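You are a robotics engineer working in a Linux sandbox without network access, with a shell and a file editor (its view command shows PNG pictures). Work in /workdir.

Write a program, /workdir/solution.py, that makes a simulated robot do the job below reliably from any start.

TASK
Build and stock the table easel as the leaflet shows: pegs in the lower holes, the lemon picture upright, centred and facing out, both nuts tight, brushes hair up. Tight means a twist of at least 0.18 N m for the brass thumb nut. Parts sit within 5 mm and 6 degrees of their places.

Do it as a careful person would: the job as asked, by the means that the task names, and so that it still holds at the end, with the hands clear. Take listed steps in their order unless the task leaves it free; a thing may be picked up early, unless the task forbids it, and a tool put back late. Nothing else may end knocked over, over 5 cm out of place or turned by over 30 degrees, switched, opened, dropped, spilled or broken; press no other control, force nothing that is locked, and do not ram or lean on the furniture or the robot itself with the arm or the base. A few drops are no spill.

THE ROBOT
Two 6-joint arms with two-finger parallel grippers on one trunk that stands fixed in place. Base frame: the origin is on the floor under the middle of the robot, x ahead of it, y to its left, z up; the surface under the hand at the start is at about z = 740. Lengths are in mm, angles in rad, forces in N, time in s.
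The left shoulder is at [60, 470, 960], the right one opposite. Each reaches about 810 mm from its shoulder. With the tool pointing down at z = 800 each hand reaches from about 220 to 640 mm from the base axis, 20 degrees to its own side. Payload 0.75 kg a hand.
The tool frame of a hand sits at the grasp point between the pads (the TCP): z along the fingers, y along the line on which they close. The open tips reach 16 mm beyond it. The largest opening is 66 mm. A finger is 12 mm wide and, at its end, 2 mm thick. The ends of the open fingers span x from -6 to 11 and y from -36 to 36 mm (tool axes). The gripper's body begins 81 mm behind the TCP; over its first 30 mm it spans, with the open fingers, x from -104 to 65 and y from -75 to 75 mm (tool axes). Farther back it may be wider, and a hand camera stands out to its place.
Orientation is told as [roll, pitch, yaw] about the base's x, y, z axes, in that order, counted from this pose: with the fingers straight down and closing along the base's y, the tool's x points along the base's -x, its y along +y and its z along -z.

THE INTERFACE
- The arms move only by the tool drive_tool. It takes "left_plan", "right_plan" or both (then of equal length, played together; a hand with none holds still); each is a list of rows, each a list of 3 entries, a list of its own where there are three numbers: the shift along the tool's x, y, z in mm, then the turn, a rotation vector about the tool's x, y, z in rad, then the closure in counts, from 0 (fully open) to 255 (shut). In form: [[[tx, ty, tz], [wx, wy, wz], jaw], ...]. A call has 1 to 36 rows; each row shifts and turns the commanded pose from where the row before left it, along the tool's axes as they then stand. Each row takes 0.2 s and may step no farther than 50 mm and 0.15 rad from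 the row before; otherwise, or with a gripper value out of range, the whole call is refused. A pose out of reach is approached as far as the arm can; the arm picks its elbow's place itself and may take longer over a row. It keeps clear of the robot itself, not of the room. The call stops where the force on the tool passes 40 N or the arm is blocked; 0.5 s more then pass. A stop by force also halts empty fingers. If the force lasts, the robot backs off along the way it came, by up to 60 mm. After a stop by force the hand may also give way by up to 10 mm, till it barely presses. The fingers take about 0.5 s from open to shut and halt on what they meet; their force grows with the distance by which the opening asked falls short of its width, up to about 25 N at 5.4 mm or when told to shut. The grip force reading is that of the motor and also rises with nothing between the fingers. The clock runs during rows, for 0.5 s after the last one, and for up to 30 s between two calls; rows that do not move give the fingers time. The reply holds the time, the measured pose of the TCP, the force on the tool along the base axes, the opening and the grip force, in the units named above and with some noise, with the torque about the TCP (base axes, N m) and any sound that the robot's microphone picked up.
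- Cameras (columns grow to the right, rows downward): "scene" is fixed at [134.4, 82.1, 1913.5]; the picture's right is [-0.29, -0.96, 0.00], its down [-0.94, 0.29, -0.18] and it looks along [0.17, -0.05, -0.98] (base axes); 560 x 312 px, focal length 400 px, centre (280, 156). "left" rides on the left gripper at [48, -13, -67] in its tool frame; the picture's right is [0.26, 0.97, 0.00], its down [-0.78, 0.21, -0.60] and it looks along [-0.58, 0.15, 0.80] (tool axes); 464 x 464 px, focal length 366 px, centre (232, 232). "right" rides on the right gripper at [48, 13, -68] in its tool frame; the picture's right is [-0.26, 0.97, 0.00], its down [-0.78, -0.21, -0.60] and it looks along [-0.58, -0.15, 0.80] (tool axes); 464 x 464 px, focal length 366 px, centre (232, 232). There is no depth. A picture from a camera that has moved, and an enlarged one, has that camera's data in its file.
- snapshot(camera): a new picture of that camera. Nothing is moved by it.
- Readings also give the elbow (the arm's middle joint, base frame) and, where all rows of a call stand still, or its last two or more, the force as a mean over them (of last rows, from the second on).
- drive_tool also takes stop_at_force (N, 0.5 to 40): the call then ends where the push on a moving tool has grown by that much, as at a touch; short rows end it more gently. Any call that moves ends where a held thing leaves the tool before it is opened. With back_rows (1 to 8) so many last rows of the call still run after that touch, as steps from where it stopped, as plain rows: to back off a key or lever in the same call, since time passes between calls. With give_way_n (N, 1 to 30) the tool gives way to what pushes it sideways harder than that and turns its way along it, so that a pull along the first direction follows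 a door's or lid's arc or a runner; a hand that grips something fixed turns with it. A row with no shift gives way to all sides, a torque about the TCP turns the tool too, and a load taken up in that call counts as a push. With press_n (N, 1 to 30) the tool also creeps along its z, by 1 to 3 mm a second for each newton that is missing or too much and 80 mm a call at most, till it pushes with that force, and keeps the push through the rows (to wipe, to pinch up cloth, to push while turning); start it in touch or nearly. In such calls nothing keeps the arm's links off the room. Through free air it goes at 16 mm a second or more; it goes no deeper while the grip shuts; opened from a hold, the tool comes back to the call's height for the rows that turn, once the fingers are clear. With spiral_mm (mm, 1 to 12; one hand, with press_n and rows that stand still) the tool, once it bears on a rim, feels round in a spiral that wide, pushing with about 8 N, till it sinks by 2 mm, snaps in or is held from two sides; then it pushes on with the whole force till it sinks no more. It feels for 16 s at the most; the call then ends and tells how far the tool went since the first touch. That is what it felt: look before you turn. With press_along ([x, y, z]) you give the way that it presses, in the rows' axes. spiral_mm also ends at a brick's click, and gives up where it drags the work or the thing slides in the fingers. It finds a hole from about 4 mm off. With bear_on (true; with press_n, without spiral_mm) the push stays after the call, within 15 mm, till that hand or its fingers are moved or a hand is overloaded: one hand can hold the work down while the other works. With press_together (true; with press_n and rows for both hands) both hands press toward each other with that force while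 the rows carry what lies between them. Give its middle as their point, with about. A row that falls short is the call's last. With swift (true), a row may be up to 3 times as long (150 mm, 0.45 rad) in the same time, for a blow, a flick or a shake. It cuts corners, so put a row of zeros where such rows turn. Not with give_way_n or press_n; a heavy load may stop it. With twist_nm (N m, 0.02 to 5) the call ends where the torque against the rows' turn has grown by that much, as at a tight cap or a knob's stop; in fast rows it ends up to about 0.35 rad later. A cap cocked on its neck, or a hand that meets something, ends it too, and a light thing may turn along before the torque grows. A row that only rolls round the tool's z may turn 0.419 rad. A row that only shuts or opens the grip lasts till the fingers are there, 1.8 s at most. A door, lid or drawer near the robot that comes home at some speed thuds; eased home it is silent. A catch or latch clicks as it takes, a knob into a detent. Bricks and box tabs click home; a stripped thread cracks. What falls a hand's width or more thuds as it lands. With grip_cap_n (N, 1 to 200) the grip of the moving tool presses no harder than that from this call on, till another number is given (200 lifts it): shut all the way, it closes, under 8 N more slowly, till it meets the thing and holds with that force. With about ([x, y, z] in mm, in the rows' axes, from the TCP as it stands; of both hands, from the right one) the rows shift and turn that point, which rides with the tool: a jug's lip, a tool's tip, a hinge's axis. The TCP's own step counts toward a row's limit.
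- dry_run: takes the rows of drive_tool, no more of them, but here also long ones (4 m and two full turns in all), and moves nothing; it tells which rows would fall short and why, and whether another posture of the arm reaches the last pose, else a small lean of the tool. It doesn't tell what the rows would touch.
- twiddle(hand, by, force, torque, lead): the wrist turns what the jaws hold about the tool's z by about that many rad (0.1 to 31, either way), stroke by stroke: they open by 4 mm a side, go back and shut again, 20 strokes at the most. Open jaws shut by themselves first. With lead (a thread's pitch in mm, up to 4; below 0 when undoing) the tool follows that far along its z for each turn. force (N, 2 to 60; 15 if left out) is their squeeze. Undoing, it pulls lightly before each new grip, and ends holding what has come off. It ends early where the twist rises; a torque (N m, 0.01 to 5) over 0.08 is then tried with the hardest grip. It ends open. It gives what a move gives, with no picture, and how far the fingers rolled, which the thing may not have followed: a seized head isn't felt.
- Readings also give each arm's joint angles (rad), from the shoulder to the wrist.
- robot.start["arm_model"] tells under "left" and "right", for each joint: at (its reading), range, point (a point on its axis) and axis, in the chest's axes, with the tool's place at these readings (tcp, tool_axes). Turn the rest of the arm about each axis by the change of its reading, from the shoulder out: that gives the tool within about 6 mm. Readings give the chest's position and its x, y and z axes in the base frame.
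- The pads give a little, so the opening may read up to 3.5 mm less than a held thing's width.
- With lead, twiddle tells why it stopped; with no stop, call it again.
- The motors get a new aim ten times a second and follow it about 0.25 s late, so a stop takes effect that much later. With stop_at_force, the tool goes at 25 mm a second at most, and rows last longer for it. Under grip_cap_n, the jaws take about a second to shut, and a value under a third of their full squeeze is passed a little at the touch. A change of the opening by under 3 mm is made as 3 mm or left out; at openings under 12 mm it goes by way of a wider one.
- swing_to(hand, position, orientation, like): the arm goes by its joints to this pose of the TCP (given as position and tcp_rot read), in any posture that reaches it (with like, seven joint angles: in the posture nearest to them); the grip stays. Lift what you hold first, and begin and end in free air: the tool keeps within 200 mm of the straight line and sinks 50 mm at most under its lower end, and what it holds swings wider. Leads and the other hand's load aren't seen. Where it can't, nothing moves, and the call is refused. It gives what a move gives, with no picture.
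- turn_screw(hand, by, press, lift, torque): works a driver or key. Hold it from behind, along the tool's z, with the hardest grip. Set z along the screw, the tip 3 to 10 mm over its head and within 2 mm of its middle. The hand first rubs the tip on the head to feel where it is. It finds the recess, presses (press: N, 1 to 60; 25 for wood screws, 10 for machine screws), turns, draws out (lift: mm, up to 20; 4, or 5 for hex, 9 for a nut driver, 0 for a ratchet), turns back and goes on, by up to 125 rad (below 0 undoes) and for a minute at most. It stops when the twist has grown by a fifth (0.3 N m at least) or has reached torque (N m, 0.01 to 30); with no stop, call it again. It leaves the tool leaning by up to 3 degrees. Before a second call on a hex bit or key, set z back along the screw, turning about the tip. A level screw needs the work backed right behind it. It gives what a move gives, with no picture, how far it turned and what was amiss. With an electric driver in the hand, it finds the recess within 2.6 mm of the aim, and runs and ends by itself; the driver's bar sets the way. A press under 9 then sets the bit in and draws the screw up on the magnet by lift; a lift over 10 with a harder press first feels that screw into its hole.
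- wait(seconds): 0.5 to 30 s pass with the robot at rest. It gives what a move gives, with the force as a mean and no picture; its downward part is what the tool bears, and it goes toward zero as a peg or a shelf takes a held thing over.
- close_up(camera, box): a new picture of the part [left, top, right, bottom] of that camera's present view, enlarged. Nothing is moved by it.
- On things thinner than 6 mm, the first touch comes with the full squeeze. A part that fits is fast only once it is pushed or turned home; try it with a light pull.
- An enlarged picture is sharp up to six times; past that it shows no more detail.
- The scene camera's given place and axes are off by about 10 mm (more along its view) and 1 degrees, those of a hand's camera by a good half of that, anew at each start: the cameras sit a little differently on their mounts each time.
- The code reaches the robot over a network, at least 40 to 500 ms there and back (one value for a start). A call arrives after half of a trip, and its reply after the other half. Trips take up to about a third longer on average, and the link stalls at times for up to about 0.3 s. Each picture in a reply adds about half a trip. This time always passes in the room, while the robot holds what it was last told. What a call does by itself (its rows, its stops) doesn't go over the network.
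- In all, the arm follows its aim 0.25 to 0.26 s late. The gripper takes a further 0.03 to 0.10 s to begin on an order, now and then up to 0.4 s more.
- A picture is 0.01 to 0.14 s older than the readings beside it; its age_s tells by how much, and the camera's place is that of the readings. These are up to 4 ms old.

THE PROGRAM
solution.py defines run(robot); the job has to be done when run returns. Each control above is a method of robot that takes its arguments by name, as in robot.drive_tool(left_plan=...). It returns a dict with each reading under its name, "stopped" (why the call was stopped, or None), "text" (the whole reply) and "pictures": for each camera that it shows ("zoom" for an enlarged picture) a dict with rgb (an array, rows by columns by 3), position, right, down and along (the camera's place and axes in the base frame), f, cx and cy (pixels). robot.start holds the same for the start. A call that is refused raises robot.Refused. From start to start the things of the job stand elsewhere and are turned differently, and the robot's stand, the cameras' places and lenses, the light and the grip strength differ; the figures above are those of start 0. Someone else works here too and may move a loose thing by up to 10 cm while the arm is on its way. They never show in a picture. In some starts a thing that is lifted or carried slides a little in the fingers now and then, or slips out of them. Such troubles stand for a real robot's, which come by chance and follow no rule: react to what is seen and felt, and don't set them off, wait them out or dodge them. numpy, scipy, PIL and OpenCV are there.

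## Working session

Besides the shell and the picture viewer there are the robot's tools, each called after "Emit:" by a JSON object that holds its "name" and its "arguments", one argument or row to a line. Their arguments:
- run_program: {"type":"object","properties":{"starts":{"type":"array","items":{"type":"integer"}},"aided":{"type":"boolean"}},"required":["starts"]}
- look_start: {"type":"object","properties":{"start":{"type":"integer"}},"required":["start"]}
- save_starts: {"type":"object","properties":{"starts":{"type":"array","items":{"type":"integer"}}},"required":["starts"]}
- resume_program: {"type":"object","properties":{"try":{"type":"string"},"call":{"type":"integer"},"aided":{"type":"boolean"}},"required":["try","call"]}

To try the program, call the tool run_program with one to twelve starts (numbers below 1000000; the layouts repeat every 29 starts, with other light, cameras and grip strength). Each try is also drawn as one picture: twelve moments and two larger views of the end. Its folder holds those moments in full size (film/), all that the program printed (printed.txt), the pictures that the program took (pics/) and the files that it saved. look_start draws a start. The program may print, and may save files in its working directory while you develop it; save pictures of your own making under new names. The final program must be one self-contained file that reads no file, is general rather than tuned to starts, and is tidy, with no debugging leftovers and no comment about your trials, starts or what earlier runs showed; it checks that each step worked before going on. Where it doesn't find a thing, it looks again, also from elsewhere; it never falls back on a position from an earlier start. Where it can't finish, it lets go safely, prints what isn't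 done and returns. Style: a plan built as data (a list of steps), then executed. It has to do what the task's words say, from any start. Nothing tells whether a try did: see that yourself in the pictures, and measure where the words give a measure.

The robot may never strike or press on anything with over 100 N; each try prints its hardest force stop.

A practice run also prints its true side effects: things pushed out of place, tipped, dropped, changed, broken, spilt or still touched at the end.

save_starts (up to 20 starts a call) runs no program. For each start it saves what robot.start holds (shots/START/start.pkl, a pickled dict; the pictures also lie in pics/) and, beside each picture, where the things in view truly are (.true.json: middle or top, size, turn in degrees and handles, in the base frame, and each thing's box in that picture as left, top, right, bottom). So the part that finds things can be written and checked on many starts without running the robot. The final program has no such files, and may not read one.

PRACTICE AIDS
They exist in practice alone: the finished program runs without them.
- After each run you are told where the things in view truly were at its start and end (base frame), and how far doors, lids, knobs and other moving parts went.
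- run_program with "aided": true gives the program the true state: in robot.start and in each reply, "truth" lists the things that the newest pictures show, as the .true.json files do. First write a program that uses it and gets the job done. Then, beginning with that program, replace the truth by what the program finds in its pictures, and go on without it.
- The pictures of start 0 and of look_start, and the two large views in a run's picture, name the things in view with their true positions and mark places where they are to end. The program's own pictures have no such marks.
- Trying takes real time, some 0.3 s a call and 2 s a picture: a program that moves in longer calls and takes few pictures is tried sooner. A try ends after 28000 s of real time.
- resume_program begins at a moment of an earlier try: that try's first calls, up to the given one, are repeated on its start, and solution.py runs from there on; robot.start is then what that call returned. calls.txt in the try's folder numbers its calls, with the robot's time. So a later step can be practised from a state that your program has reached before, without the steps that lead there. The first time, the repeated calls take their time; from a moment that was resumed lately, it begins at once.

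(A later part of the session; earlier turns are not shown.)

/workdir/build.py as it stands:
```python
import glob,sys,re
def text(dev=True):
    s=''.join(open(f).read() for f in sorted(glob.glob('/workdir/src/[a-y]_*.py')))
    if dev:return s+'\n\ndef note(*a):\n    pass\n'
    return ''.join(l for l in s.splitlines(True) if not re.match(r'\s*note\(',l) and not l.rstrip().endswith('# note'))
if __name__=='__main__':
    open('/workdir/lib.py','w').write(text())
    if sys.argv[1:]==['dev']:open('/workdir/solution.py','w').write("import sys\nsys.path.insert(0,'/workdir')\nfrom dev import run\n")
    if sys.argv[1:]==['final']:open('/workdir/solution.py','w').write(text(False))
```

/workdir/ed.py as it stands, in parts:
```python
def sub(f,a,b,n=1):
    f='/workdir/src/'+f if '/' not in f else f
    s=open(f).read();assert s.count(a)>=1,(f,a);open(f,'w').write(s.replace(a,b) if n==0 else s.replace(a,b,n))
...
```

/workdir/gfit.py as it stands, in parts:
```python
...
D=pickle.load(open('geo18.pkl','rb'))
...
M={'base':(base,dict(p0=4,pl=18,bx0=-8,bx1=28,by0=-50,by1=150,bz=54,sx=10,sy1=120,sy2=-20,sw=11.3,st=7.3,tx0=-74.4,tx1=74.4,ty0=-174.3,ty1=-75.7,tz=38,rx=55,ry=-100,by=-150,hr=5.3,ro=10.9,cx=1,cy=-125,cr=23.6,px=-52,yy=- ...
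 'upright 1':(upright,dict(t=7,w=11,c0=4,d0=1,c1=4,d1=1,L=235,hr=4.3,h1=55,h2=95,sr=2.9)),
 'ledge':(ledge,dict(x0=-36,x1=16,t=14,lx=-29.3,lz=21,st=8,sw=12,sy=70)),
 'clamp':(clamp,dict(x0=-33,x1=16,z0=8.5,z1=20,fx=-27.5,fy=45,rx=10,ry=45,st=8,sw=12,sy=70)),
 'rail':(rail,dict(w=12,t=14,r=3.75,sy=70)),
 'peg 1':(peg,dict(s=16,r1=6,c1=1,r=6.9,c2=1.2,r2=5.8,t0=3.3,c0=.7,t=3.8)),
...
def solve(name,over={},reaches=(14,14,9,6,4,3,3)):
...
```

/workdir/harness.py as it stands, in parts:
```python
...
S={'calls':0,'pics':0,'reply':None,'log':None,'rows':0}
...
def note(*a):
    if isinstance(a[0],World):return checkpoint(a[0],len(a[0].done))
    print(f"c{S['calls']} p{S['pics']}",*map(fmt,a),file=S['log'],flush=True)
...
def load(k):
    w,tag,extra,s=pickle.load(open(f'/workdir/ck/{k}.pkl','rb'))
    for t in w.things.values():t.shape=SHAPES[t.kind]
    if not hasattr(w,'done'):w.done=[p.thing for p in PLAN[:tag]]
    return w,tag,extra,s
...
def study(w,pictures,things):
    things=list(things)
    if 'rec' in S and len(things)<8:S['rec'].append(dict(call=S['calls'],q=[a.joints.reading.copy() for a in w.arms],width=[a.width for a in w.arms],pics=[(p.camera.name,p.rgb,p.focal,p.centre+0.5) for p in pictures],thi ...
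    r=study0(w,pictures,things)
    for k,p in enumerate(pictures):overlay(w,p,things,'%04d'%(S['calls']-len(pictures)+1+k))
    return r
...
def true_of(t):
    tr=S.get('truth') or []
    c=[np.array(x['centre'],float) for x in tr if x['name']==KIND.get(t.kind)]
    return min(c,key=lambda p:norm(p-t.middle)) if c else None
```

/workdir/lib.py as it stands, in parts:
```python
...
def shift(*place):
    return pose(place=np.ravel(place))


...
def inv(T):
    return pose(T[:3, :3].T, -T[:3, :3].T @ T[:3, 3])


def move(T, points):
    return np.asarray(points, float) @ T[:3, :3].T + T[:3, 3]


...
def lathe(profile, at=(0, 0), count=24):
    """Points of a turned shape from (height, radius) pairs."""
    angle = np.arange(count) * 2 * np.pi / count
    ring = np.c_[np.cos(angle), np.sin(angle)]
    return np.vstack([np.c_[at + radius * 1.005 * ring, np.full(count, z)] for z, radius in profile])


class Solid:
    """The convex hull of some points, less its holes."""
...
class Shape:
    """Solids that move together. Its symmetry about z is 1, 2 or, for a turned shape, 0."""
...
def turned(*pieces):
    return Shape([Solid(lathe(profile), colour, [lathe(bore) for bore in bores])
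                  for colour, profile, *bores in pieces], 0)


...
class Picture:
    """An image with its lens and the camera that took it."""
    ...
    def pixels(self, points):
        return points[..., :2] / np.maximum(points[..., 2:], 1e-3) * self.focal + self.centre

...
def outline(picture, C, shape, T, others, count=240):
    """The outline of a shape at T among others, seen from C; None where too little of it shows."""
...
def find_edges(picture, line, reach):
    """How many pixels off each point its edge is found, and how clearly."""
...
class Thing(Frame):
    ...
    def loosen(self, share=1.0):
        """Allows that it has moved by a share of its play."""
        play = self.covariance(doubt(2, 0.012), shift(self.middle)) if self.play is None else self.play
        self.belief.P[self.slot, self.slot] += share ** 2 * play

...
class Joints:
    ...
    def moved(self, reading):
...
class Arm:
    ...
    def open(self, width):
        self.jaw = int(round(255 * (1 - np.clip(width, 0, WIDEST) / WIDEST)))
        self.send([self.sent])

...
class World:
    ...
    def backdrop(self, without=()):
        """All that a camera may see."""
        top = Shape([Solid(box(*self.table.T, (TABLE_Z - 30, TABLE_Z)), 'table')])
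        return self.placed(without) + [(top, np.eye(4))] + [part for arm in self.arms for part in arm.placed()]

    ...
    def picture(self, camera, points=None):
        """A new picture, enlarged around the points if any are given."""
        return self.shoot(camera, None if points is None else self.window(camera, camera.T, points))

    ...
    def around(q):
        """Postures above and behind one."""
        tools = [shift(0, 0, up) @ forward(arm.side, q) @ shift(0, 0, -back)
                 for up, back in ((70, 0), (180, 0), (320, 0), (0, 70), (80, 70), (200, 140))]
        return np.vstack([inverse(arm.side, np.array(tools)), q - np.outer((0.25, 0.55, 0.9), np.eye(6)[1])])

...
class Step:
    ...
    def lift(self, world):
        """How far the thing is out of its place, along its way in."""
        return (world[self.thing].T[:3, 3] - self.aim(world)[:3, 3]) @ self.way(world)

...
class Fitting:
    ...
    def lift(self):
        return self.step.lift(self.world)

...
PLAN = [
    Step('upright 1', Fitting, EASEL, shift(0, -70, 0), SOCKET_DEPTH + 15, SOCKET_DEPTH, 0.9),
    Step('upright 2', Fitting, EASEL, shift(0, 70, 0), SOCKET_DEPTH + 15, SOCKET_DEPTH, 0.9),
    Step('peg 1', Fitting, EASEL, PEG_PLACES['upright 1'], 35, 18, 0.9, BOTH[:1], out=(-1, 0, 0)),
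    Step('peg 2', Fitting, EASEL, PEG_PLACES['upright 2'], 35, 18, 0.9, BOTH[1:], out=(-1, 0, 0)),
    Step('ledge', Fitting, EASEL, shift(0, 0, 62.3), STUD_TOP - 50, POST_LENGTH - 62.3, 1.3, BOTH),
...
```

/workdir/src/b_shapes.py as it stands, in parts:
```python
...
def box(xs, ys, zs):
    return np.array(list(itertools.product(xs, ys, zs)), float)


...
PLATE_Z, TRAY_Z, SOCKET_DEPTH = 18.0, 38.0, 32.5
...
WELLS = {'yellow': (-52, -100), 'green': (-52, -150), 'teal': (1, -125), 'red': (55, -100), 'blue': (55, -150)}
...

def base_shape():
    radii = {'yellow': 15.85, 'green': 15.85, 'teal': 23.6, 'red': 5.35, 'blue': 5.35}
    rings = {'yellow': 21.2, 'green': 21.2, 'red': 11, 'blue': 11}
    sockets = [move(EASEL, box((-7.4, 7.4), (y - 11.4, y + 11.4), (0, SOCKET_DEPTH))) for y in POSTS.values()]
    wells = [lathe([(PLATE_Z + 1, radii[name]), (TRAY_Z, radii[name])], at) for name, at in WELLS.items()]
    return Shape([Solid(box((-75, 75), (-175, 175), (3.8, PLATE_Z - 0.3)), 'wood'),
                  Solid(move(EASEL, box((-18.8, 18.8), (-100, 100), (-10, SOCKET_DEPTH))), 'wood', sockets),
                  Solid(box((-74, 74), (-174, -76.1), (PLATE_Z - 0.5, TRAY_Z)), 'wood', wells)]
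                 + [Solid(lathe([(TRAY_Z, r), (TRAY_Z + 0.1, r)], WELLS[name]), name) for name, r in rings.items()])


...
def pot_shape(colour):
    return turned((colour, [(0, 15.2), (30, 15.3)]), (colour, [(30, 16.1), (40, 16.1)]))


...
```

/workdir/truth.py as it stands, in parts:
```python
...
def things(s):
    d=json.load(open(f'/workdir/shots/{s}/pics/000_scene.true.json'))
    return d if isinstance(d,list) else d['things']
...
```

View /workdir/v/a.png

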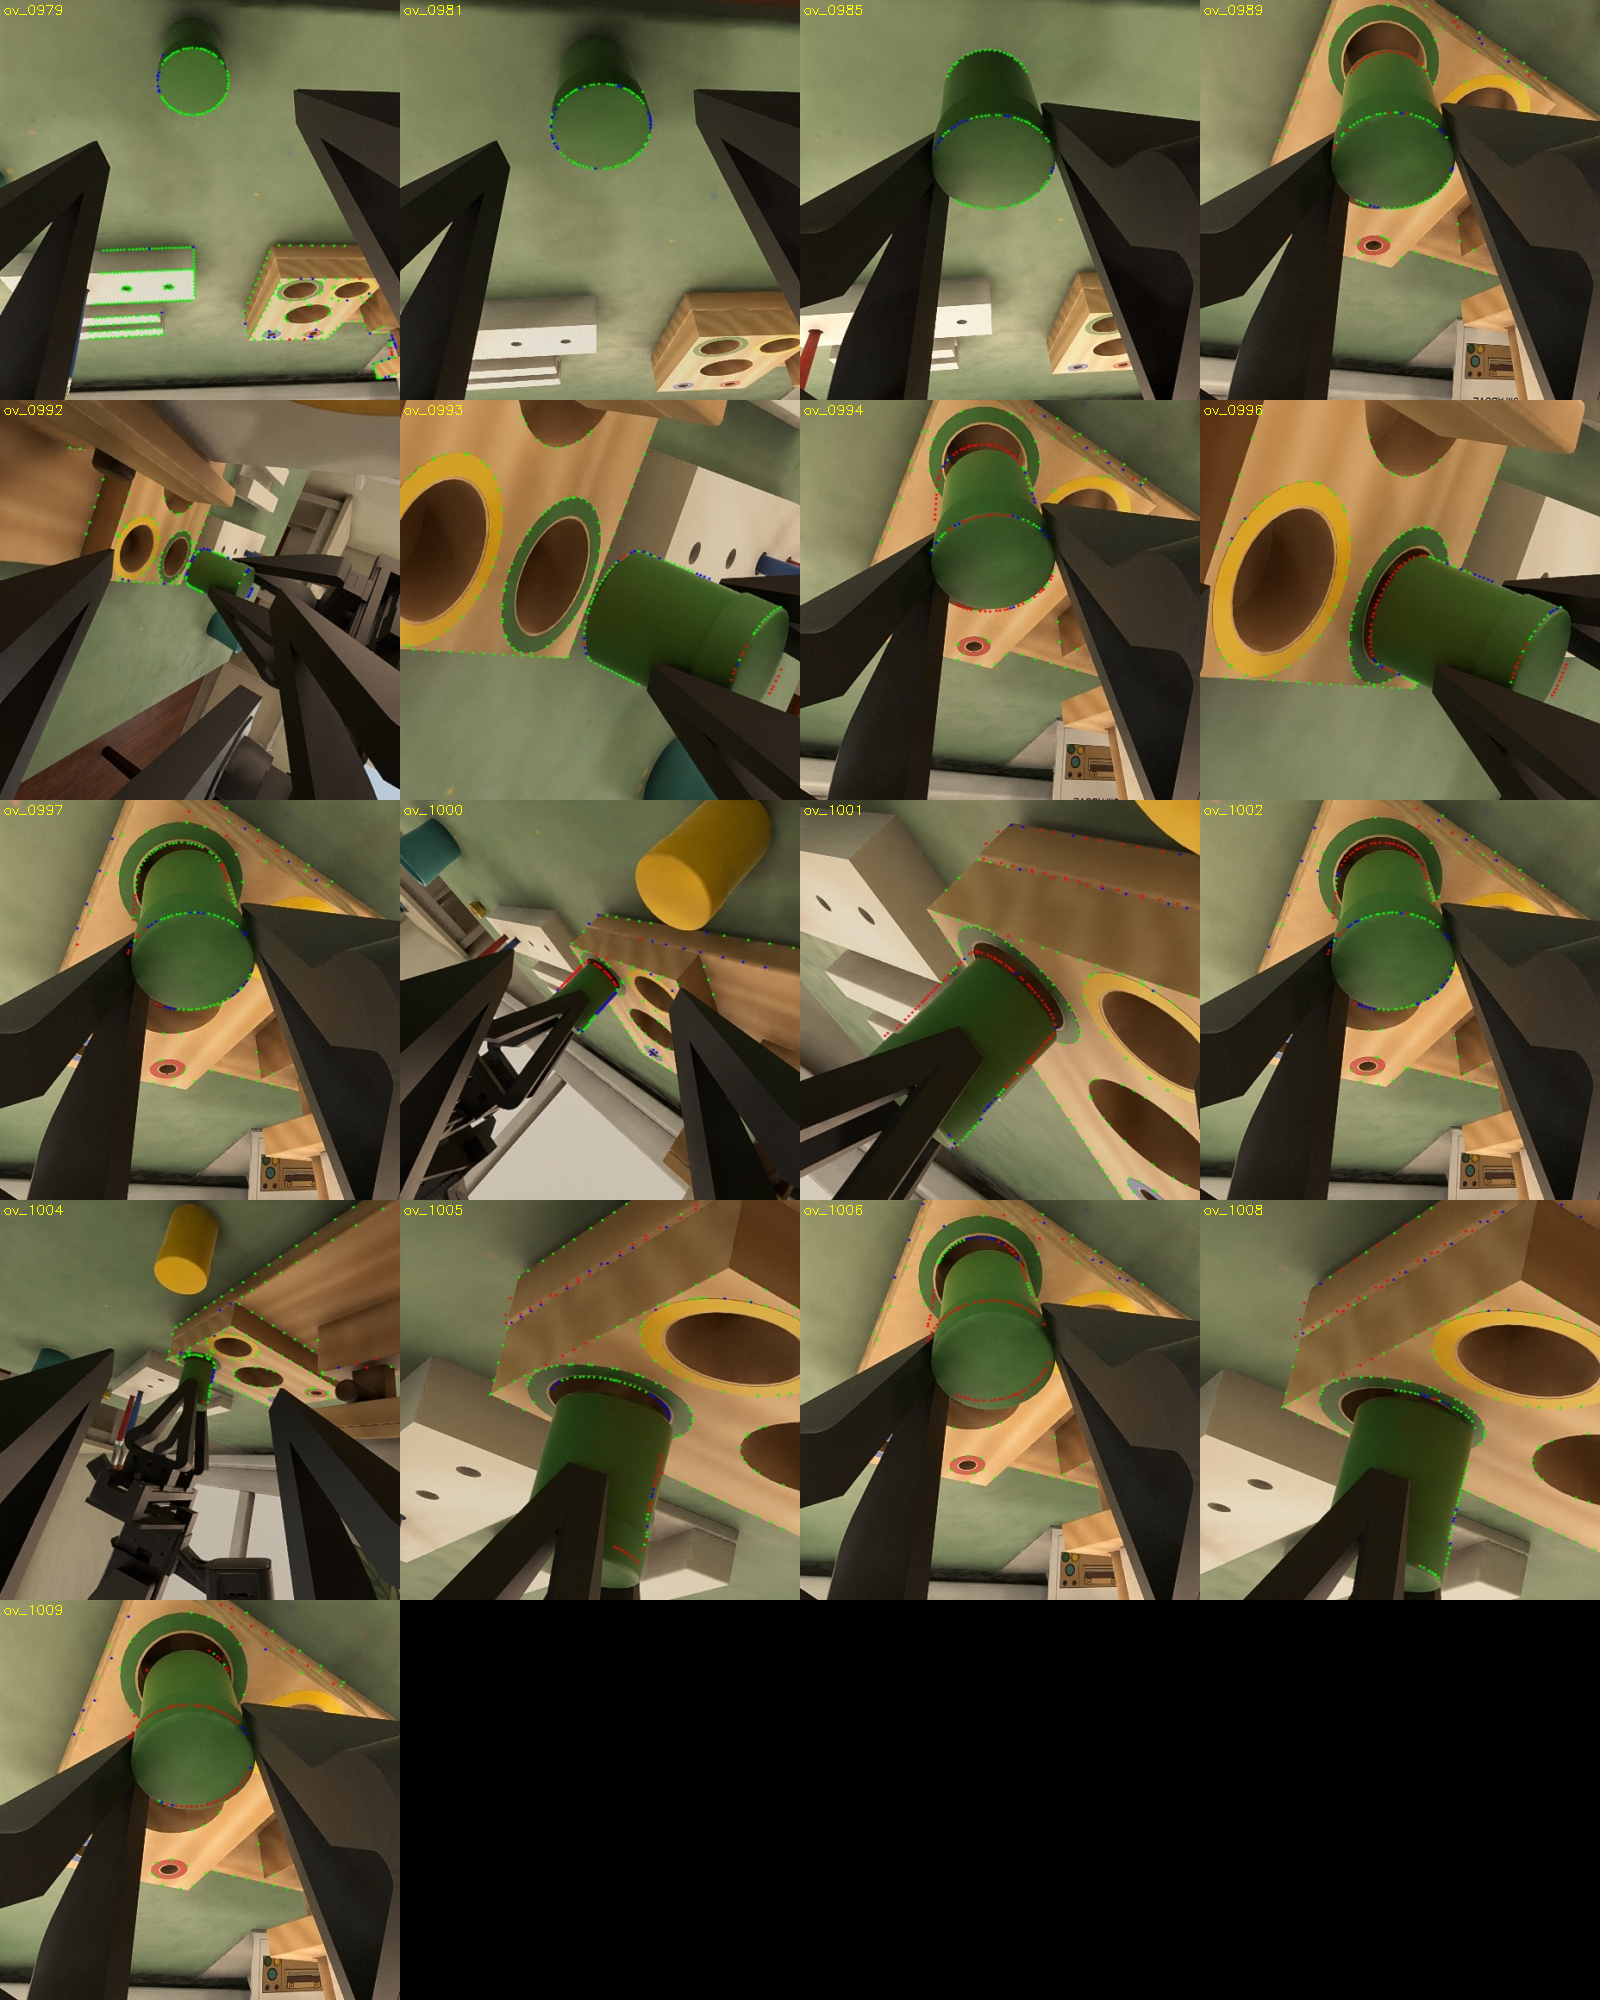

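```bash
cd /workdir; cat gfit2.py | head -70; cat t_tr.py; cat rp.py; cat mont.py; python3 -c "
import json,glob
f=glob.glob('shots/4/pics/*scene*.true.json')[0]
d=json.load(open(f))
for x in (d if isinstance(d,list) else d['things']):print(x['name'],x.get('size'),x.get('centre'))
"; ls runs/035_start4/pics | sed -n '66,90p' | tr '\n' ' '
```

```text
import sys
from rp import *
import gfit
def collect(run,name,minf=0,every=1):
    w,f,rec=setup(run);f.thing.loosen(.3);D=[]
    for e in rec:
        p=feed(w,e);[w.track(p,w[n]) for n in e['things']]
        if p.focal>minf and name in e['things']:D.append(dict(name=name,T={n:t.T.copy() for n,t in w.things.items() if t.found},C=p.camera.T.copy(),pics=[e['pic']],arms=[(a.side,a.q.copy(),a.width) for a in w.arms]))
    return D[::every]
if __name__=='__main__':
    gfit.D=collect('027','peg 1',600)[:7]
    gfit.solve('peg 1',dict(s=18,r1=6.9,c1=.2,r=7,t=3.9,t0=3.3,c0=.6,c2=1,r2=6))
    gfit.D=collect('027','upright 1',600)[:7]
    gfit.solve('upright 1',dict(c0=1.4,d0=1.6,c1=1.4,d1=1.6,L=235.3,h1=55.1,h2=95.1))
    ims=pickle.load(open('v/g_peg 1.pkl','rb'));sheet([cv2.resize(i[...,::-1],(440,440)) for i in ims[1:7]],3)
from rp import *
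k,rec=pickle.load(open('runs/034_start4/rec1051.pkl','rb'));w=load(k)[0];th=w['green pot'];th.loosen(.3)
def go(es):
    ps=[feed(w,e) for e in es];t=time.time();r=w.study(ps,[w['base'],th]);note(r[th],th.quality,PLAN[13].lift(w),th.middle-true_of(th)-(w['base'].middle-true_of(w['base'])),time.time()-t)
go(rec[:1]);go(rec[1:4]);go(rec[4:6]);go(rec[6:8]);go(rec[8:10])
import os,sys;os.environ['NOOV']='1'
from harness import *
import harness
S['log']=sys.stdout
def setup(run):
    run,i=run.split('/');key,rec=pickle.load(open(glob.glob(f'runs/{run}*/rec{i}.pkl')[0],'rb'))
    w,tag,f,s=load(key);f.step=PLAN[int(i)]
    return w,f,rec
def feed(w,e):
    for a,q,wd in zip(w.arms,e['q'],e['width']):
        if np.abs(q-a.joints.reading).max()>1e-4:a.joints.moved(q)
        a.width=wd
    S['truth']=e['truth'];S['calls']=e['call']
    cam=[a.camera for a in w.arms if a.name==e['camera']][0]
    return Picture(cam,*e['pic'])
def draw(w,picture,things,around,size=440,pad=30):
    px=picture.pixels(move(inv(picture.camera.T)@around.T,around.shape.points));c=(px.min(0)+px.max(0))/2;h=min(np.ptp(px,axis=0).max()/2+pad,130)
    k=size/2/h;M=np.array([[k,0,size/2-k*c[0]],[0,k,size/2-k*c[1]]])
    im=cv2.warpAffine((255*(picture.rgb[...,::-1]/255)**.65).astype(np.uint8),M,(size,size),flags=cv2.INTER_CUBIC)
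    for t in things:
        line=outline(picture,picture.camera.T,t.shape,t.T,w.backdrop([t]))
        if line is None:continue
        e,cl=find_edges(picture,line,3)
        for p,ee,cc in zip(line.pixels[::2],e[::2],cl[::2]):
            cv2.circle(im,tuple(np.rint((M@np.r_[p,1])*8).astype(int)),9,(0,255,0) if cc>.3 and abs(ee)<2*line.grain else (255,0,0) if cc>.3 else (0,0,255),-1,cv2.LINE_AA,3)
    cv2.putText(im,str(S['calls']),(4,16),0,.5,(0,255,255));return im
def sheet(ims,cols):
    ims=ims+[ims[0]*0]*(-len(ims)%cols)
    cv2.imwrite('v/a.png',np.vstack([np.hstack(ims[i:i+cols]) for i in range(0,len(ims),cols)]))
if __name__=='__main__':
    w,f,rec=setup(sys.argv[1]);show=[int(x) for x in sys.argv[2].split(',')] if sys.argv[2:] else [];ims=[]
    f.thing.loosen(.3)
    for e in rec:
        p=feed(w,e);ts=[w[n] for n in e['things']];r=[(w.track if e['jolted'] else w.measure)(p,t) for t in ts]
        host=f.things[1];d=(f.thing.middle-true_of(f.thing))-(host.middle-true_of(host)) if true_of(f.thing) is not None and true_of(host) is not None else None
        note(e['camera'],'f%.0f'%p.focal,f.lift,f.report(),'q',f.thing.quality,'err',d,'sd',np.sqrt(np.diag(w.belief.spread(relative(f.thing,host))))*(1,1,1,57,57,57))
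        if e['call'] in show:ims.append(draw(w,p,ts,f.thing))
    if ims:sheet(ims,3)
import sys,glob,cv2,numpy as np
def mont(files,cols=6,size=260,out='/workdir/v/a.png'):
    ims=[]
    for f in files:
        im=cv2.imread(f) if isinstance(f,str) else np.ascontiguousarray(f[...,::-1])
        im=cv2.resize(im,(size,size*im.shape[0]//im.shape[1]),interpolation=cv2.INTER_AREA)
        if isinstance(f,str):cv2.putText(im,f.split('/')[-1][:-4],(3,14),0,.45,(0,255,255),1)
        ims.append(im)
    h=max(i.shape[0] for i in ims);ims=[np.pad(i,((0,h-i.shape[0]),(0,0),(0,0))) for i in ims]
    ims+=[ims[0]*0]*(-len(ims)%cols)
    cv2.imwrite(out,np.vstack([np.hstack(ims[i:i+cols]) for i in range(0,len(ims),cols)]))
if __name__=='__main__':
    fs=[f for f in sorted(glob.glob(f'/workdir/runs/{sys.argv[1]}*/pics/*.png')) if '/000_' not in f]
    mont(eval('fs['+sys.argv[2]+']') if ':' in sys.argv[2] else [fs[int(k)] for k in sys.argv[2].split(',')],*map(int,sys.argv[3:]))
easel upright [22.0, 14.0, 261.0] [433.0, 320.0, 747.0]
easel upright [22.0, 14.0, 261.0] [436.0, 370.0, 747.0]
canvas ledge [210.0, 52.0, 21.0] [417.0, 532.0, 750.0]
small lemon canvas [180.0, 16.0, 130.0] [578.0, -238.0, 811.0]
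canvas clamp [190.0, 49.0, 20.0] [364.0, -142.0, 750.0]
easel head rail [184.0, 24.0, 14.0] [514.0, 421.0, 747.0]
teal water cup [51.0, 50.0, 56.0] [364.0, -309.0, 768.0]
little yellow pot [32.0, 32.0, 40.0] [387.0, 42.0, 760.0]
little green pot [32.0, 32.0, 40.0] [268.0, -161.0, 760.0]
short red brush [12.0, 12.0, 150.0] [488.0, -291.0, 819.0]
short blue brush [12.0, 12.0, 150.0] [485.0, -251.0, 819.0]
brass thumb nut [26.0, 26.0, 16.0] [291.0, 61.0, 748.0]
brass thumb nut [26.0, 26.0, 16.0] [469.0, -400.0, 748.0]
peg holder [170.0, 60.0, 24.0] [484.0, -231.0, 752.0]
canvas holder [120.0, 60.0, 24.0] [578.0, -238.0, 752.0]
easel base [350.0, 150.0, 55.0] [514.0, 100.0, 767.0]
1096_left.png 1097_zoom.json 1097_zoom.png 1098_right.json 1098_right.png 1106_left.json 1106_left.png 1107_zoom.json 1107_zoom.png 1108_right.json 1108_right.png 1116_zoom.json 1116_zoom.png 1117_right.json 1117_right.png 1127_zoom.json 1127_zoom.png 1128_right.json 1128_right.png 1130_left.json 1130_left.png 1131_zoom.json 1131_zoom.png 1132_right.json 1132_right.png 
```

```bash
cd /workdir; cat gfit.py; cat > rp.py <<'E'
import os,sys;os.environ['NOOV']='1'
from harness import *
import harness
S['log']=sys.stdout
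def setup(run,call):
    key,rec=pickle.load(open(glob.glob(f'runs/{run}*/rec{call}.pkl')[0],'rb'))
    return load(key)[0],rec
def feed(w,e):
    for a,q,wd in zip(w.arms,e['q'],e['width']):
        if np.abs(q-a.joints.reading).max()>1e-4:a.joints.moved(q)
        a.width=wd
    S['truth']=e['truth'];S['calls']=e['call']
    return [Picture([a.camera for a in w.arms if a.name==p[0]][0],*p[1:]) for p in e['pics']]
def draw(w,picture,things,around,size=440,pad=30,dots=True):
    px=picture.pixels(move(inv(picture.camera.T)@around.T,around.shape.points));c=(px.min(0)+px.max(0))/2;h=min(np.ptp(px,axis=0).max()/2+pad,190)
    k=size/2/h;M=np.array([[k,0,size/2-k*c[0]],[0,k,size/2-k*c[1]]])
    im=cv2.warpAffine((255*(picture.rgb[...,::-1]/255)**.65).astype(np.uint8),M,(size,size),flags=cv2.INTER_CUBIC)
    for t in things if dots else ():
        line=outline(picture,picture.camera.T,t.shape,t.T,w.backdrop([t]))
        if line is None:continue
        e,cl=find_edges(picture,line,3)
        for p,ee,cc in zip(line.pixels[::2],e[::2],cl[::2]):
            cv2.circle(im,tuple(np.rint((M@np.r_[p,1])*8).astype(int)),9,(0,255,0) if cc>.3 and abs(ee)<2*line.grain else (255,0,0) if cc>.3 else (0,0,255),-1,cv2.LINE_AA,3)
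    cv2.putText(im,str(S['calls']),(4,16),0,.5,(0,255,255));return im
def sheet(ims,cols):
    ims=ims+[ims[0]*0]*(-len(ims)%cols)
    cv2.imwrite('v/a.png',np.vstack([np.hstack(ims[i:i+cols]) for i in range(0,len(ims),cols)]))
E
cat > t_tr.py <<'E'
from rp import *
w,rec=setup('035',986);th=w['green pot'];th.loosen(.3);ims=[]
for e in rec[:5]:
    ps=feed(w,e);r=w.study(ps,[w[n] for n in e['things']]);note(r[th],th.quality,PLAN[13].lift(w),th.middle-true_of(th)-(w['base'].middle-true_of(w['base'])))
    ims+=[draw(w,p,[th],th,dots=False) for p in ps if p.focal>500]
sheet(ims[:4],2)
E
OMP_NUM_THREADS=1 python3 t_tr.py
```

```text
import os;os.environ['NOOV']='1'
import sys,pickle
from harness import *
from mont import mont
D=pickle.load(open('geo18.pkl','rb'))
def base(g):
    radii={'yellow':g.pr,'green':g.pr,'teal':g.cr,'red':g.hr,'blue':g.hr};rings={'yellow':g.po,'green':g.po,'red':g.ro,'blue':g.ro}
    W={'yellow':(g.px,g.yy),'green':(g.px,g.gy),'teal':(g.cx,g.cy),'red':(g.rx,g.ry),'blue':(g.rx,g.by)}
    so=[box((g.sx-g.st,g.sx+g.st),(y-g.sw,y+g.sw),(g.pl,g.bz)) for y in(g.sy1,g.sy2)]
    we=[lathe([(g.pl+1,radii[n]),(g.tz,radii[n])],at) for n,at in W.items()]
    return Shape([Solid(box((-75,75),(-175,175),(g.p0,g.pl)),'wood'),Solid(box((g.bx0,g.bx1),(g.by0,g.by1),(g.pl,g.bz)),'wood',so),Solid(box((g.tx0,g.tx1),(g.ty0,g.ty1),(g.pl,g.tz)),'wood',we)]+[Solid(lathe([(g.tz,r),(g.tz+.1,r)],W[n]),n) for n,r in rings.items()])
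def upright(g):
    wood=np.vstack([box((-g.t,g.t),(-g.w,g.w),(g.c0,g.L-g.c1)),box((-g.t+g.d0,g.t-g.d0),(-g.w+g.d0,g.w-g.d0),(0,)),box((-g.t+g.d1,g.t-g.d1),(-g.w+g.d1,g.w-g.d1),(g.L,))])
    return Shape([Solid(wood,'wood',[lathe([(-g.t,g.hr),(g.t,g.hr)],(z,0))[:,::-1] for z in(g.h1,g.h2)]),Solid(lathe([(g.L,g.sr),(261,g.sr)],count=16),'brass')],2)
sl=lambda g,zs:[box((-g.st,g.st),(y-g.sw,y+g.sw),zs) for y in(-g.sy,g.sy)]
ledge=lambda g:Shape([Solid(box((g.x0,g.x1),(-105,105),(0,g.t)),'wood',sl(g,(0,g.t))),Solid(box((g.x0,g.lx),(-105,105),(g.t,g.lz)),'wood')])
clamp=lambda g:Shape([Solid(box((g.x0,g.x1),(-95,95),(g.z0,g.z1)),'dark',sl(g,(g.z0,g.z1))),Solid(box((g.x0,g.fx),(-g.fy,g.fy),(0,g.z0)),'dark'),Solid(box((g.rx,g.x1),(-g.ry,g.ry),(0,g.z0)),'dark')])
rail=lambda g:Shape([Solid(box((-g.w,g.w),(-92,92),(0,g.t)),'wood',[lathe([(0,g.r),(g.t,g.r)],(0,y)) for y in(-g.sy,g.sy)])],2)
peg=lambda g:turned(('dark',[(g.s,g.r1),(g.s+g.c1,g.r),(46-g.c2,g.r),(46,g.r2)]),('dark',[(0,g.t0),(g.c0,g.t),(g.s,g.t)]))
nut=lambda g:turned(('brass',[(g.z0,g.r),(g.z1,g.r)],[(g.z0,g.h),(g.z1,g.h)]),('brass',[(0,g.c),(g.z0,g.c)],[(0,g.h),(g.z0,g.h)]))
pot=lambda g:turned(('yellow',[(0,g.r0),(g.z,g.r1)]),('yellow',[(g.z,g.r2),(40,g.r2)]))
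cup=lambda g:turned(('teal',[(0,g.r0),(56,g.r1)],[(3,g.r0-2),(56,g.r2)]))
M={'base':(base,dict(p0=4,pl=18,bx0=-8,bx1=28,by0=-50,by1=150,bz=54,sx=10,sy1=120,sy2=-20,sw=11.3,st=7.3,tx0=-74.4,tx1=74.4,ty0=-174.3,ty1=-75.7,tz=38,rx=55,ry=-100,by=-150,hr=5.3,ro=10.9,cx=1,cy=-125,cr=23.6,px=-52,yy=-100,gy=-150,pr=15.7,po=21.2)),
 'upright 1':(upright,dict(t=7,w=11,c0=4,d0=1,c1=4,d1=1,L=235,hr=4.3,h1=55,h2=95,sr=2.9)),
 'ledge':(ledge,dict(x0=-36,x1=16,t=14,lx=-29.3,lz=21,st=8,sw=12,sy=70)),
 'clamp':(clamp,dict(x0=-33,x1=16,z0=8.5,z1=20,fx=-27.5,fy=45,rx=10,ry=45,st=8,sw=12,sy=70)),
 'rail':(rail,dict(w=12,t=14,r=3.75,sy=70)),
 'peg 1':(peg,dict(s=16,r1=6,c1=1,r=6.9,c2=1.2,r2=5.8,t0=3.3,c0=.7,t=3.8)),
 'nut 1':(nut,dict(z0=5,z1=15.8,r=12.7,h=3.3,c=8)),'yellow pot':(pot,dict(r0=14.8,r1=14.8,r2=15.9,z=29)),'cup':(cup,dict(r0=21.7,r1=25.4,r2=23.4))}
class Fake:pass
def others(d,name):
    o=[(SHAPES[THINGS[n]],T) for n,T in d['T'].items() if n!=name]+[(Shape([Solid(box((200,950),(-700,800),(710,740)),'table')]),np.eye(4))]
    for s,q,wd in d['arms']:
        a=Fake();a.side,a.q,a.width=s,q,wd;o+=Arm.placed(a)
    return o
def solve(name,over={},reaches=(14,14,9,6,4,3,3)):
    make,g=M[name];g={**g,**over};names=list(g);x=np.array(list(g.values()),float);x0=x.copy();mk=lambda x:make(type('g',(),dict(zip(names,x))))
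    V=[d for d in D if d['name']==name];Ts=[d['T'][name].copy() for d in V];n=len(x)
    for d in V:d['P']=[Picture(None,*p) for p in d['pics']];d['O']=others(d,name)
    for reach in reaches:
        sh=mk(x);per=[mk(x+.2*e) for e in np.eye(n)];N=n+6*len(V);H=np.zeros((N,N));b=np.zeros(N);ims=[]
        H[:n,:n]+=np.eye(n)/3**2;b[:n]+=(x0-x)/3**2
        for k,d in enumerate(V):
            s=slice(n+6*k,n+6*k+6);pr=1/np.array([3,3,3,.02,.02,.02])**2;H[s,s]+=np.diag(pr);b[s]+=pr*gap(Ts[k],d['T'][name])
            for i,p in enumerate(d['P']):
                L=outline(p,d['C'],sh,Ts[k],d['O'],400)
                if L is None:continue
                r=max(3,int(reach*min(1,L.scale/4)));e,c=find_edges(p,L,r);J=np.zeros((len(e),N));J[:,s]=L.slopes
                for j,q in enumerate(per):
                    L2=outline(p,d['C'],q,Ts[k],[],1000)
                    if L2 is None:continue
                    dd=L2.pixels[None]-L.pixels[:,None];cost=norm(dd)+200*(1-np.abs(L.across@L2.across.T));m=cost.argmin(1)
                    nn=(L.across+L2.across[m]*np.sign(np.sum(L.across*L2.across[m],1))[:,None])/2
                    J[:,j]=np.clip(np.sum(dd[range(len(m)),m]*nn,1)/.2,-2.2*L.scale,2.2*L.scale)*(cost.min(1)<8)
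                wt=L.weight*4*c/(1+(e/max(r/2.5,1.2))**2)**2;H+=J.T@(J*wt[:,None]);b+=J.T@(wt*e)
                if reach==3:
                    im=p.rgb.copy()
                    for px,ee,cc in zip(L.pixels[::2],e[::2],c[::2]):cv2.circle(im,tuple(np.rint(px*8).astype(int)),8,(0,255,0) if cc>.3 and abs(ee)<2*L.grain else (0,0,255) if cc>.3 else (255,0,0),-1,cv2.LINE_AA,3)
                    ims.append(im)
        st=np.linalg.solve(H,b);x+=np.clip(st[:n],-1.5,1.5)
        for k in range(len(V)):Ts[k]=nudge(Ts[k],st[n+6*k:n+6*k+6])
    sd=np.sqrt(np.diag(np.linalg.inv(H)))[:n]
    print(name,len(V),' '.join(f'{a}={v:.2f}±{s:.2f}' for a,v,s in zip(names,x,sd)),flush=True);pickle.dump(ims,open(f'v/g_{name}.pkl','wb'))
if __name__=='__main__':
    for n in sys.argv[1:]:solve(n)
c989 p0 [True] 0.56 35.93 (2.34 0.79 -4.61)
c994 p0 [False False True] 0.28 35.58 (3.09 1.37 -4.98)
c997 p0 [False True] 0.48 17.37 (2.33 1.67 -5.23)
c1002 p0 [False False True] 0.29 18.68 (3.05 1.04 -4.97)
c1006 p0 [False False True] 0.28 19.01 (2.39 1.27 -4.67)
```

View /workdir/v/a.png

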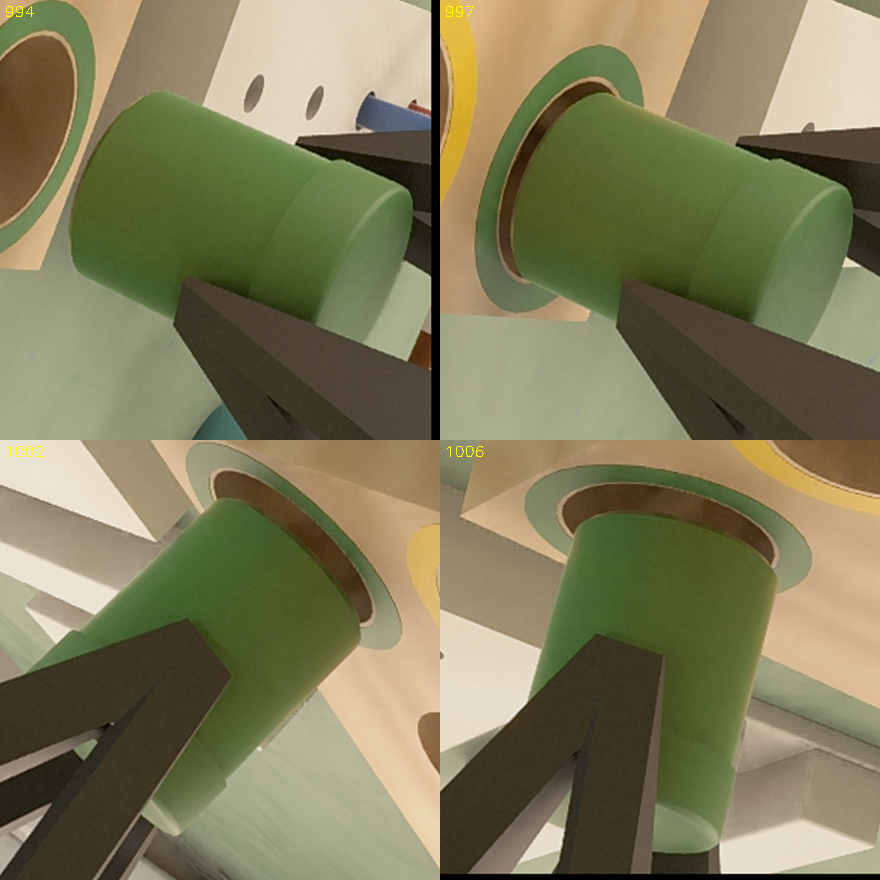

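```bash
cd /workdir; cat > gfit2.py <<'E'
import sys
from rp import *
import gfit
def collect(run,call,name,minf=0,every=1,off=(0,0,0),last=99):
    w,rec=setup(run,call);th=w[name];th.loosen(.3);D=[]
    for e in rec[:last]:
        ps=feed(w,e);w.study(ps,[w['base']])
        for p in ps:
            T={n:t.T.copy() for n,t in w.things.items() if t.found}
            err=th.middle-true_of(th)-(w['base'].middle-true_of(w['base'])-off)
            T[name]=shift(-err)@T[name]
            if p.focal>minf and name in e['things']:D.append(dict(name=name,T=T,C=p.camera.T.copy(),pics=[(p.rgb,p.focal,p.centre+.5)],arms=[(a.side,a.q.copy(),a.width) for a in w.arms]))
    return D[::every]
if __name__=='__main__':
    print(SHAPES['base'].middle)
    pot=lambda c:lambda g:turned((c,[(0,g.r0-g.d0),(g.c0,g.r0),(g.z,g.r1)]),(c,[(g.z,g.r2),(40-g.c1,g.r2),(40,g.r2-g.d1)]))
    g=dict(r0=14.9,d0=.8,c0=.8,r1=14.9,r2=15.9,z=29,c1=.8,d1=.8)
    gfit.M['yellow pot']=(pot('yellow'),g);gfit.M['green pot']=(pot('green'),g)
    gfit.solve('yellow pot');gfit.solve('cup')
    gfit.D=collect('035',986,'green pot',500,off=(0,0,1.5),last=8)
    gfit.solve('green pot')
    ims=pickle.load(open('v/g_green pot.pkl','rb'));sheet([cv2.resize(i[...,::-1],(400,400)) for i in ims[:6]],3)
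E
OMP_NUM_THREADS=1 python3 gfit2.py
```

```text
[ 0.    0.   28.96]
yellow pot 5 r0=14.92±0.04 d0=0.89±0.07 c0=0.71±0.07 r1=15.07±0.03 r2=15.89±0.02 z=29.69±0.07 c1=1.28±0.06 d1=1.00±0.03
cup 5 r0=20.97±0.05 r1=25.15±0.02 r2=23.15±0.02
green pot 7 r0=14.83±0.04 d0=0.87±0.04 c0=0.82±0.09 r1=14.70±0.05 r2=15.00±0.16 z=28.46±0.50 c1=0.83±3.00 d1=-1.47±0.22
```

View /workdir/v/a.png

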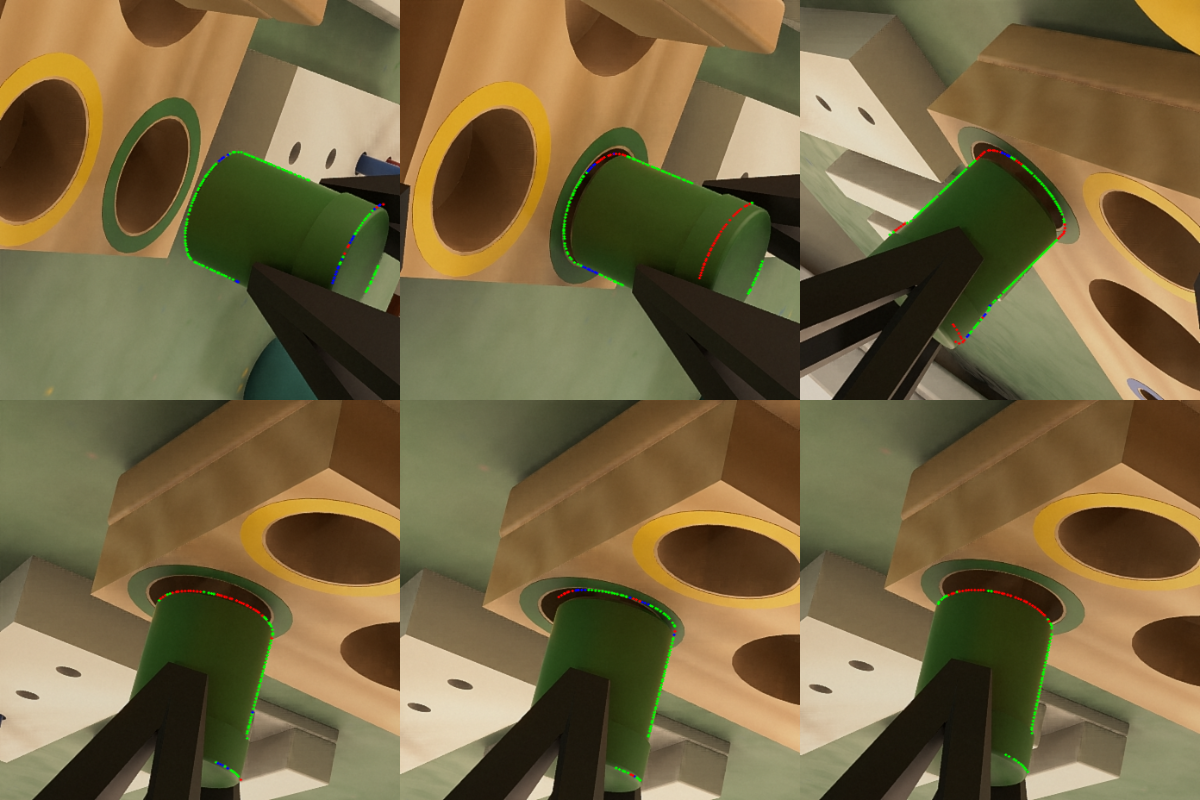

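```bash
cd /workdir; cat ed.py; cat > gfit3.py <<'E'
from gfit2 import *
def base(g):
    radii={'yellow':g.pr,'green':g.pr,'teal':g.cr,'red':g.hr,'blue':g.hr};rings={'yellow':(g.pi,g.po),'green':(g.pi,g.po),'red':(g.ri,g.ro),'blue':(g.ri,g.ro)}
    s=SHAPES['base'].solids
    we=[lathe([(PLATE_Z+1,radii[n]),(TRAY_Z,radii[n])],at) for n,at in WELLS.items()]
    return Shape(s[:2]+[Solid(box((-74,74),(-174,-76.1),(PLATE_Z-.5,TRAY_Z)),'wood',we)]+[Solid(lathe([(TRAY_Z,r),(TRAY_Z+.1,r)],WELLS[n]),n,[lathe([(TRAY_Z,i),(TRAY_Z+.1,i)],WELLS[n])]) for n,(i,r) in rings.items()])
gfit.M['base']=(base,dict(pr=15.75,cr=23.6,hr=5.35,pi=16.6,po=21.2,ri=6.3,ro=11))
gfit.solve('base',reaches=(4,4,3,3))
gfit.D=collect('035',986,'green pot',500,off=(0,0,1.5),last=8)
for d in gfit.D:d['name']='base'
gfit.solve('base',reaches=(4,4,3,3))
ims=pickle.load(open('v/g_base.pkl','rb'));sheet([cv2.resize(i[...,::-1],(400,400)) for i in ims[:3]],3)
E
OMP_NUM_THREADS=1 python3 gfit3.py
```

```text
def sub(f,a,b,n=1):
    f='/workdir/src/'+f if '/' not in f else f
    s=open(f).read();assert s.count(a)>=1,(f,a);open(f,'w').write(s.replace(a,b) if n==0 else s.replace(a,b,n))
def span(f,a,b,new):
    f='/workdir/src/'+f if '/' not in f else f
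    s=open(f).read();i=s.index(a);j=s.index(b,i+1) if b else len(s);open(f,'w').write(s[:i]+new+s[j:])
base 9 pr=15.68±0.01 cr=23.66±0.01 hr=5.49±0.02 pi=16.45±0.01 po=21.22±0.01 ri=6.29±0.01 ro=11.05±0.01
base 7 pr=15.61±0.02 cr=23.62±0.02 hr=5.45±0.03 pi=16.42±0.02 po=21.23±0.02 ri=6.39±0.03 ro=11.08±0.03
```

View /workdir/v/a.png

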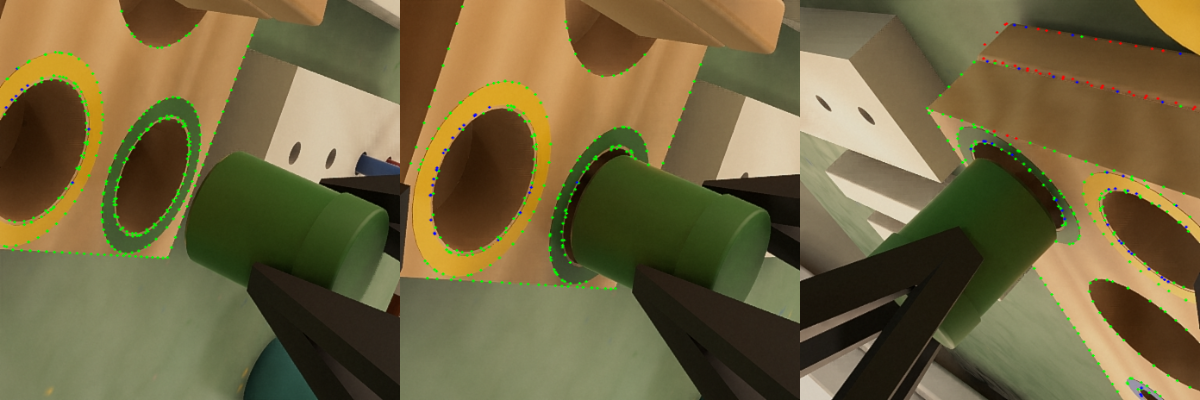

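```bash
cd /workdir; python3 - <<'E'
from ed import *
sub('b_shapes.py',"""    radii = {'yellow': 15.85, 'green': 15.85, 'teal': 23.6, 'red': 5.35, 'blue': 5.35}
    rings = {'yellow': 21.2, 'green': 21.2, 'red': 11, 'blue': 11}
""","""    radii = {'yellow': 15.65, 'green': 15.65, 'teal': 23.65, 'red': 5.45, 'blue': 5.45}
""")
sub('b_shapes.py',"""    return Shape([Solid(box((-75, 75), (-175, 175), (3.8""","""    rings = [Solid(disc(name, radii[name] + 5.6), name, [disc(name, radii[name] + 0.8)]) for name in WELLS if name != 'teal']
    return Shape([Solid(box((-75, 75), (-175, 175), (3.8""")
sub('b_shapes.py',"""'wood', wells)]
                 + [Solid(lathe([(TRAY_Z, r), (TRAY_Z + 0.1, r)], WELLS[name]), name) for name, r in rings.items()])""","""'wood', wells)] + rings)""")
sub('b_shapes.py',"""def base_shape():
""","""def base_shape():
    def disc(well, radius):
        return lathe([(TRAY_Z, radius), (TRAY_Z + 0.1, radius)], WELLS[well])

""")
sub('b_shapes.py',"[(0, 15.2), (30, 15.3)]), (colour, [(30, 16.1), (40, 16.1)]))","[(0, 14), (0.8, 14.9), (29.7, 15)]), (colour, [(29.7, 15.9), (38.8, 15.9), (40, 14.9)]))")
E
python3 build.py dev
cat > t_tr.py <<'E'
from rp import *
w,rec=setup('035',975);th=w['green pot'];ims=[]
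def err():return th.middle-true_of(th)-(w['base'].middle-true_of(w['base'])-(0,0,1.7))
def go(rec):
  for e in rec:
    ps=feed(w,e);r=w.study(ps,[w[n] for n in e['things']]) if len(e['things'])>1 or 1 else 0
    note(r.get(th),th.quality,w['base'].quality,PLAN[13].lift(w),err())
    if len(ims)<12:ims.extend([draw(w,p,[th],th,330) for p in ps if p.focal>500 or p.camera.name=='right'])
go(rec[:1])
for call in (986,1092):
    w,rec=setup('035',call);th=w['green pot'];th.loosen(.6);go(rec[:6])
sheet(ims[:12],4)
E
OMP_NUM_THREADS=1 python3 t_tr.py
```

```text
c981 p0 [True] 0.93 - -19.92 (0.70 -0.66 0.36)
c989 p0 [True] 0.87 0.81 37.97 (1.50 0.08 -0.88)
c994 p0 [True True True] 0.90 0.83 39.04 (1.42 0.08 0.14)
c997 p0 [True True] 0.72 0.79 20.79 (0.62 0.04 -0.11)
c1002 p0 [True True True] 0.81 0.67 22.06 (1.26 -0.56 0.10)
c1006 p0     jolt green pot [0.69 0.73 0.71]
c1006 p0 [True True True] 0.81 0.76 22.41 (0.39 -0.55 0.43)
c1009 p0 [False True] 0.69 0.65 20.16 (0.47 -0.94 1.18)
c1095 p0 [True] 0.90 0.86 37.39 (1.79 -0.17 -0.72)
c1100 p0 [True True True] 0.94 0.75 38.58 (0.47 -0.42 0.48)
c1106 p0 [True True] 0.80 0.70 21.06 (1.35 0.21 -0.05)
c1116 p0 [True True] 0.77 0.70 20.71 (0.84 -0.57 -0.39)
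c1121 p0 [True True True] 0.71 0.76 21.23 (0.62 -0.32 0.11)
c1125 p0 [False True True] 0.69 0.72 21.59 (0.50 -0.26 -0.54)
```

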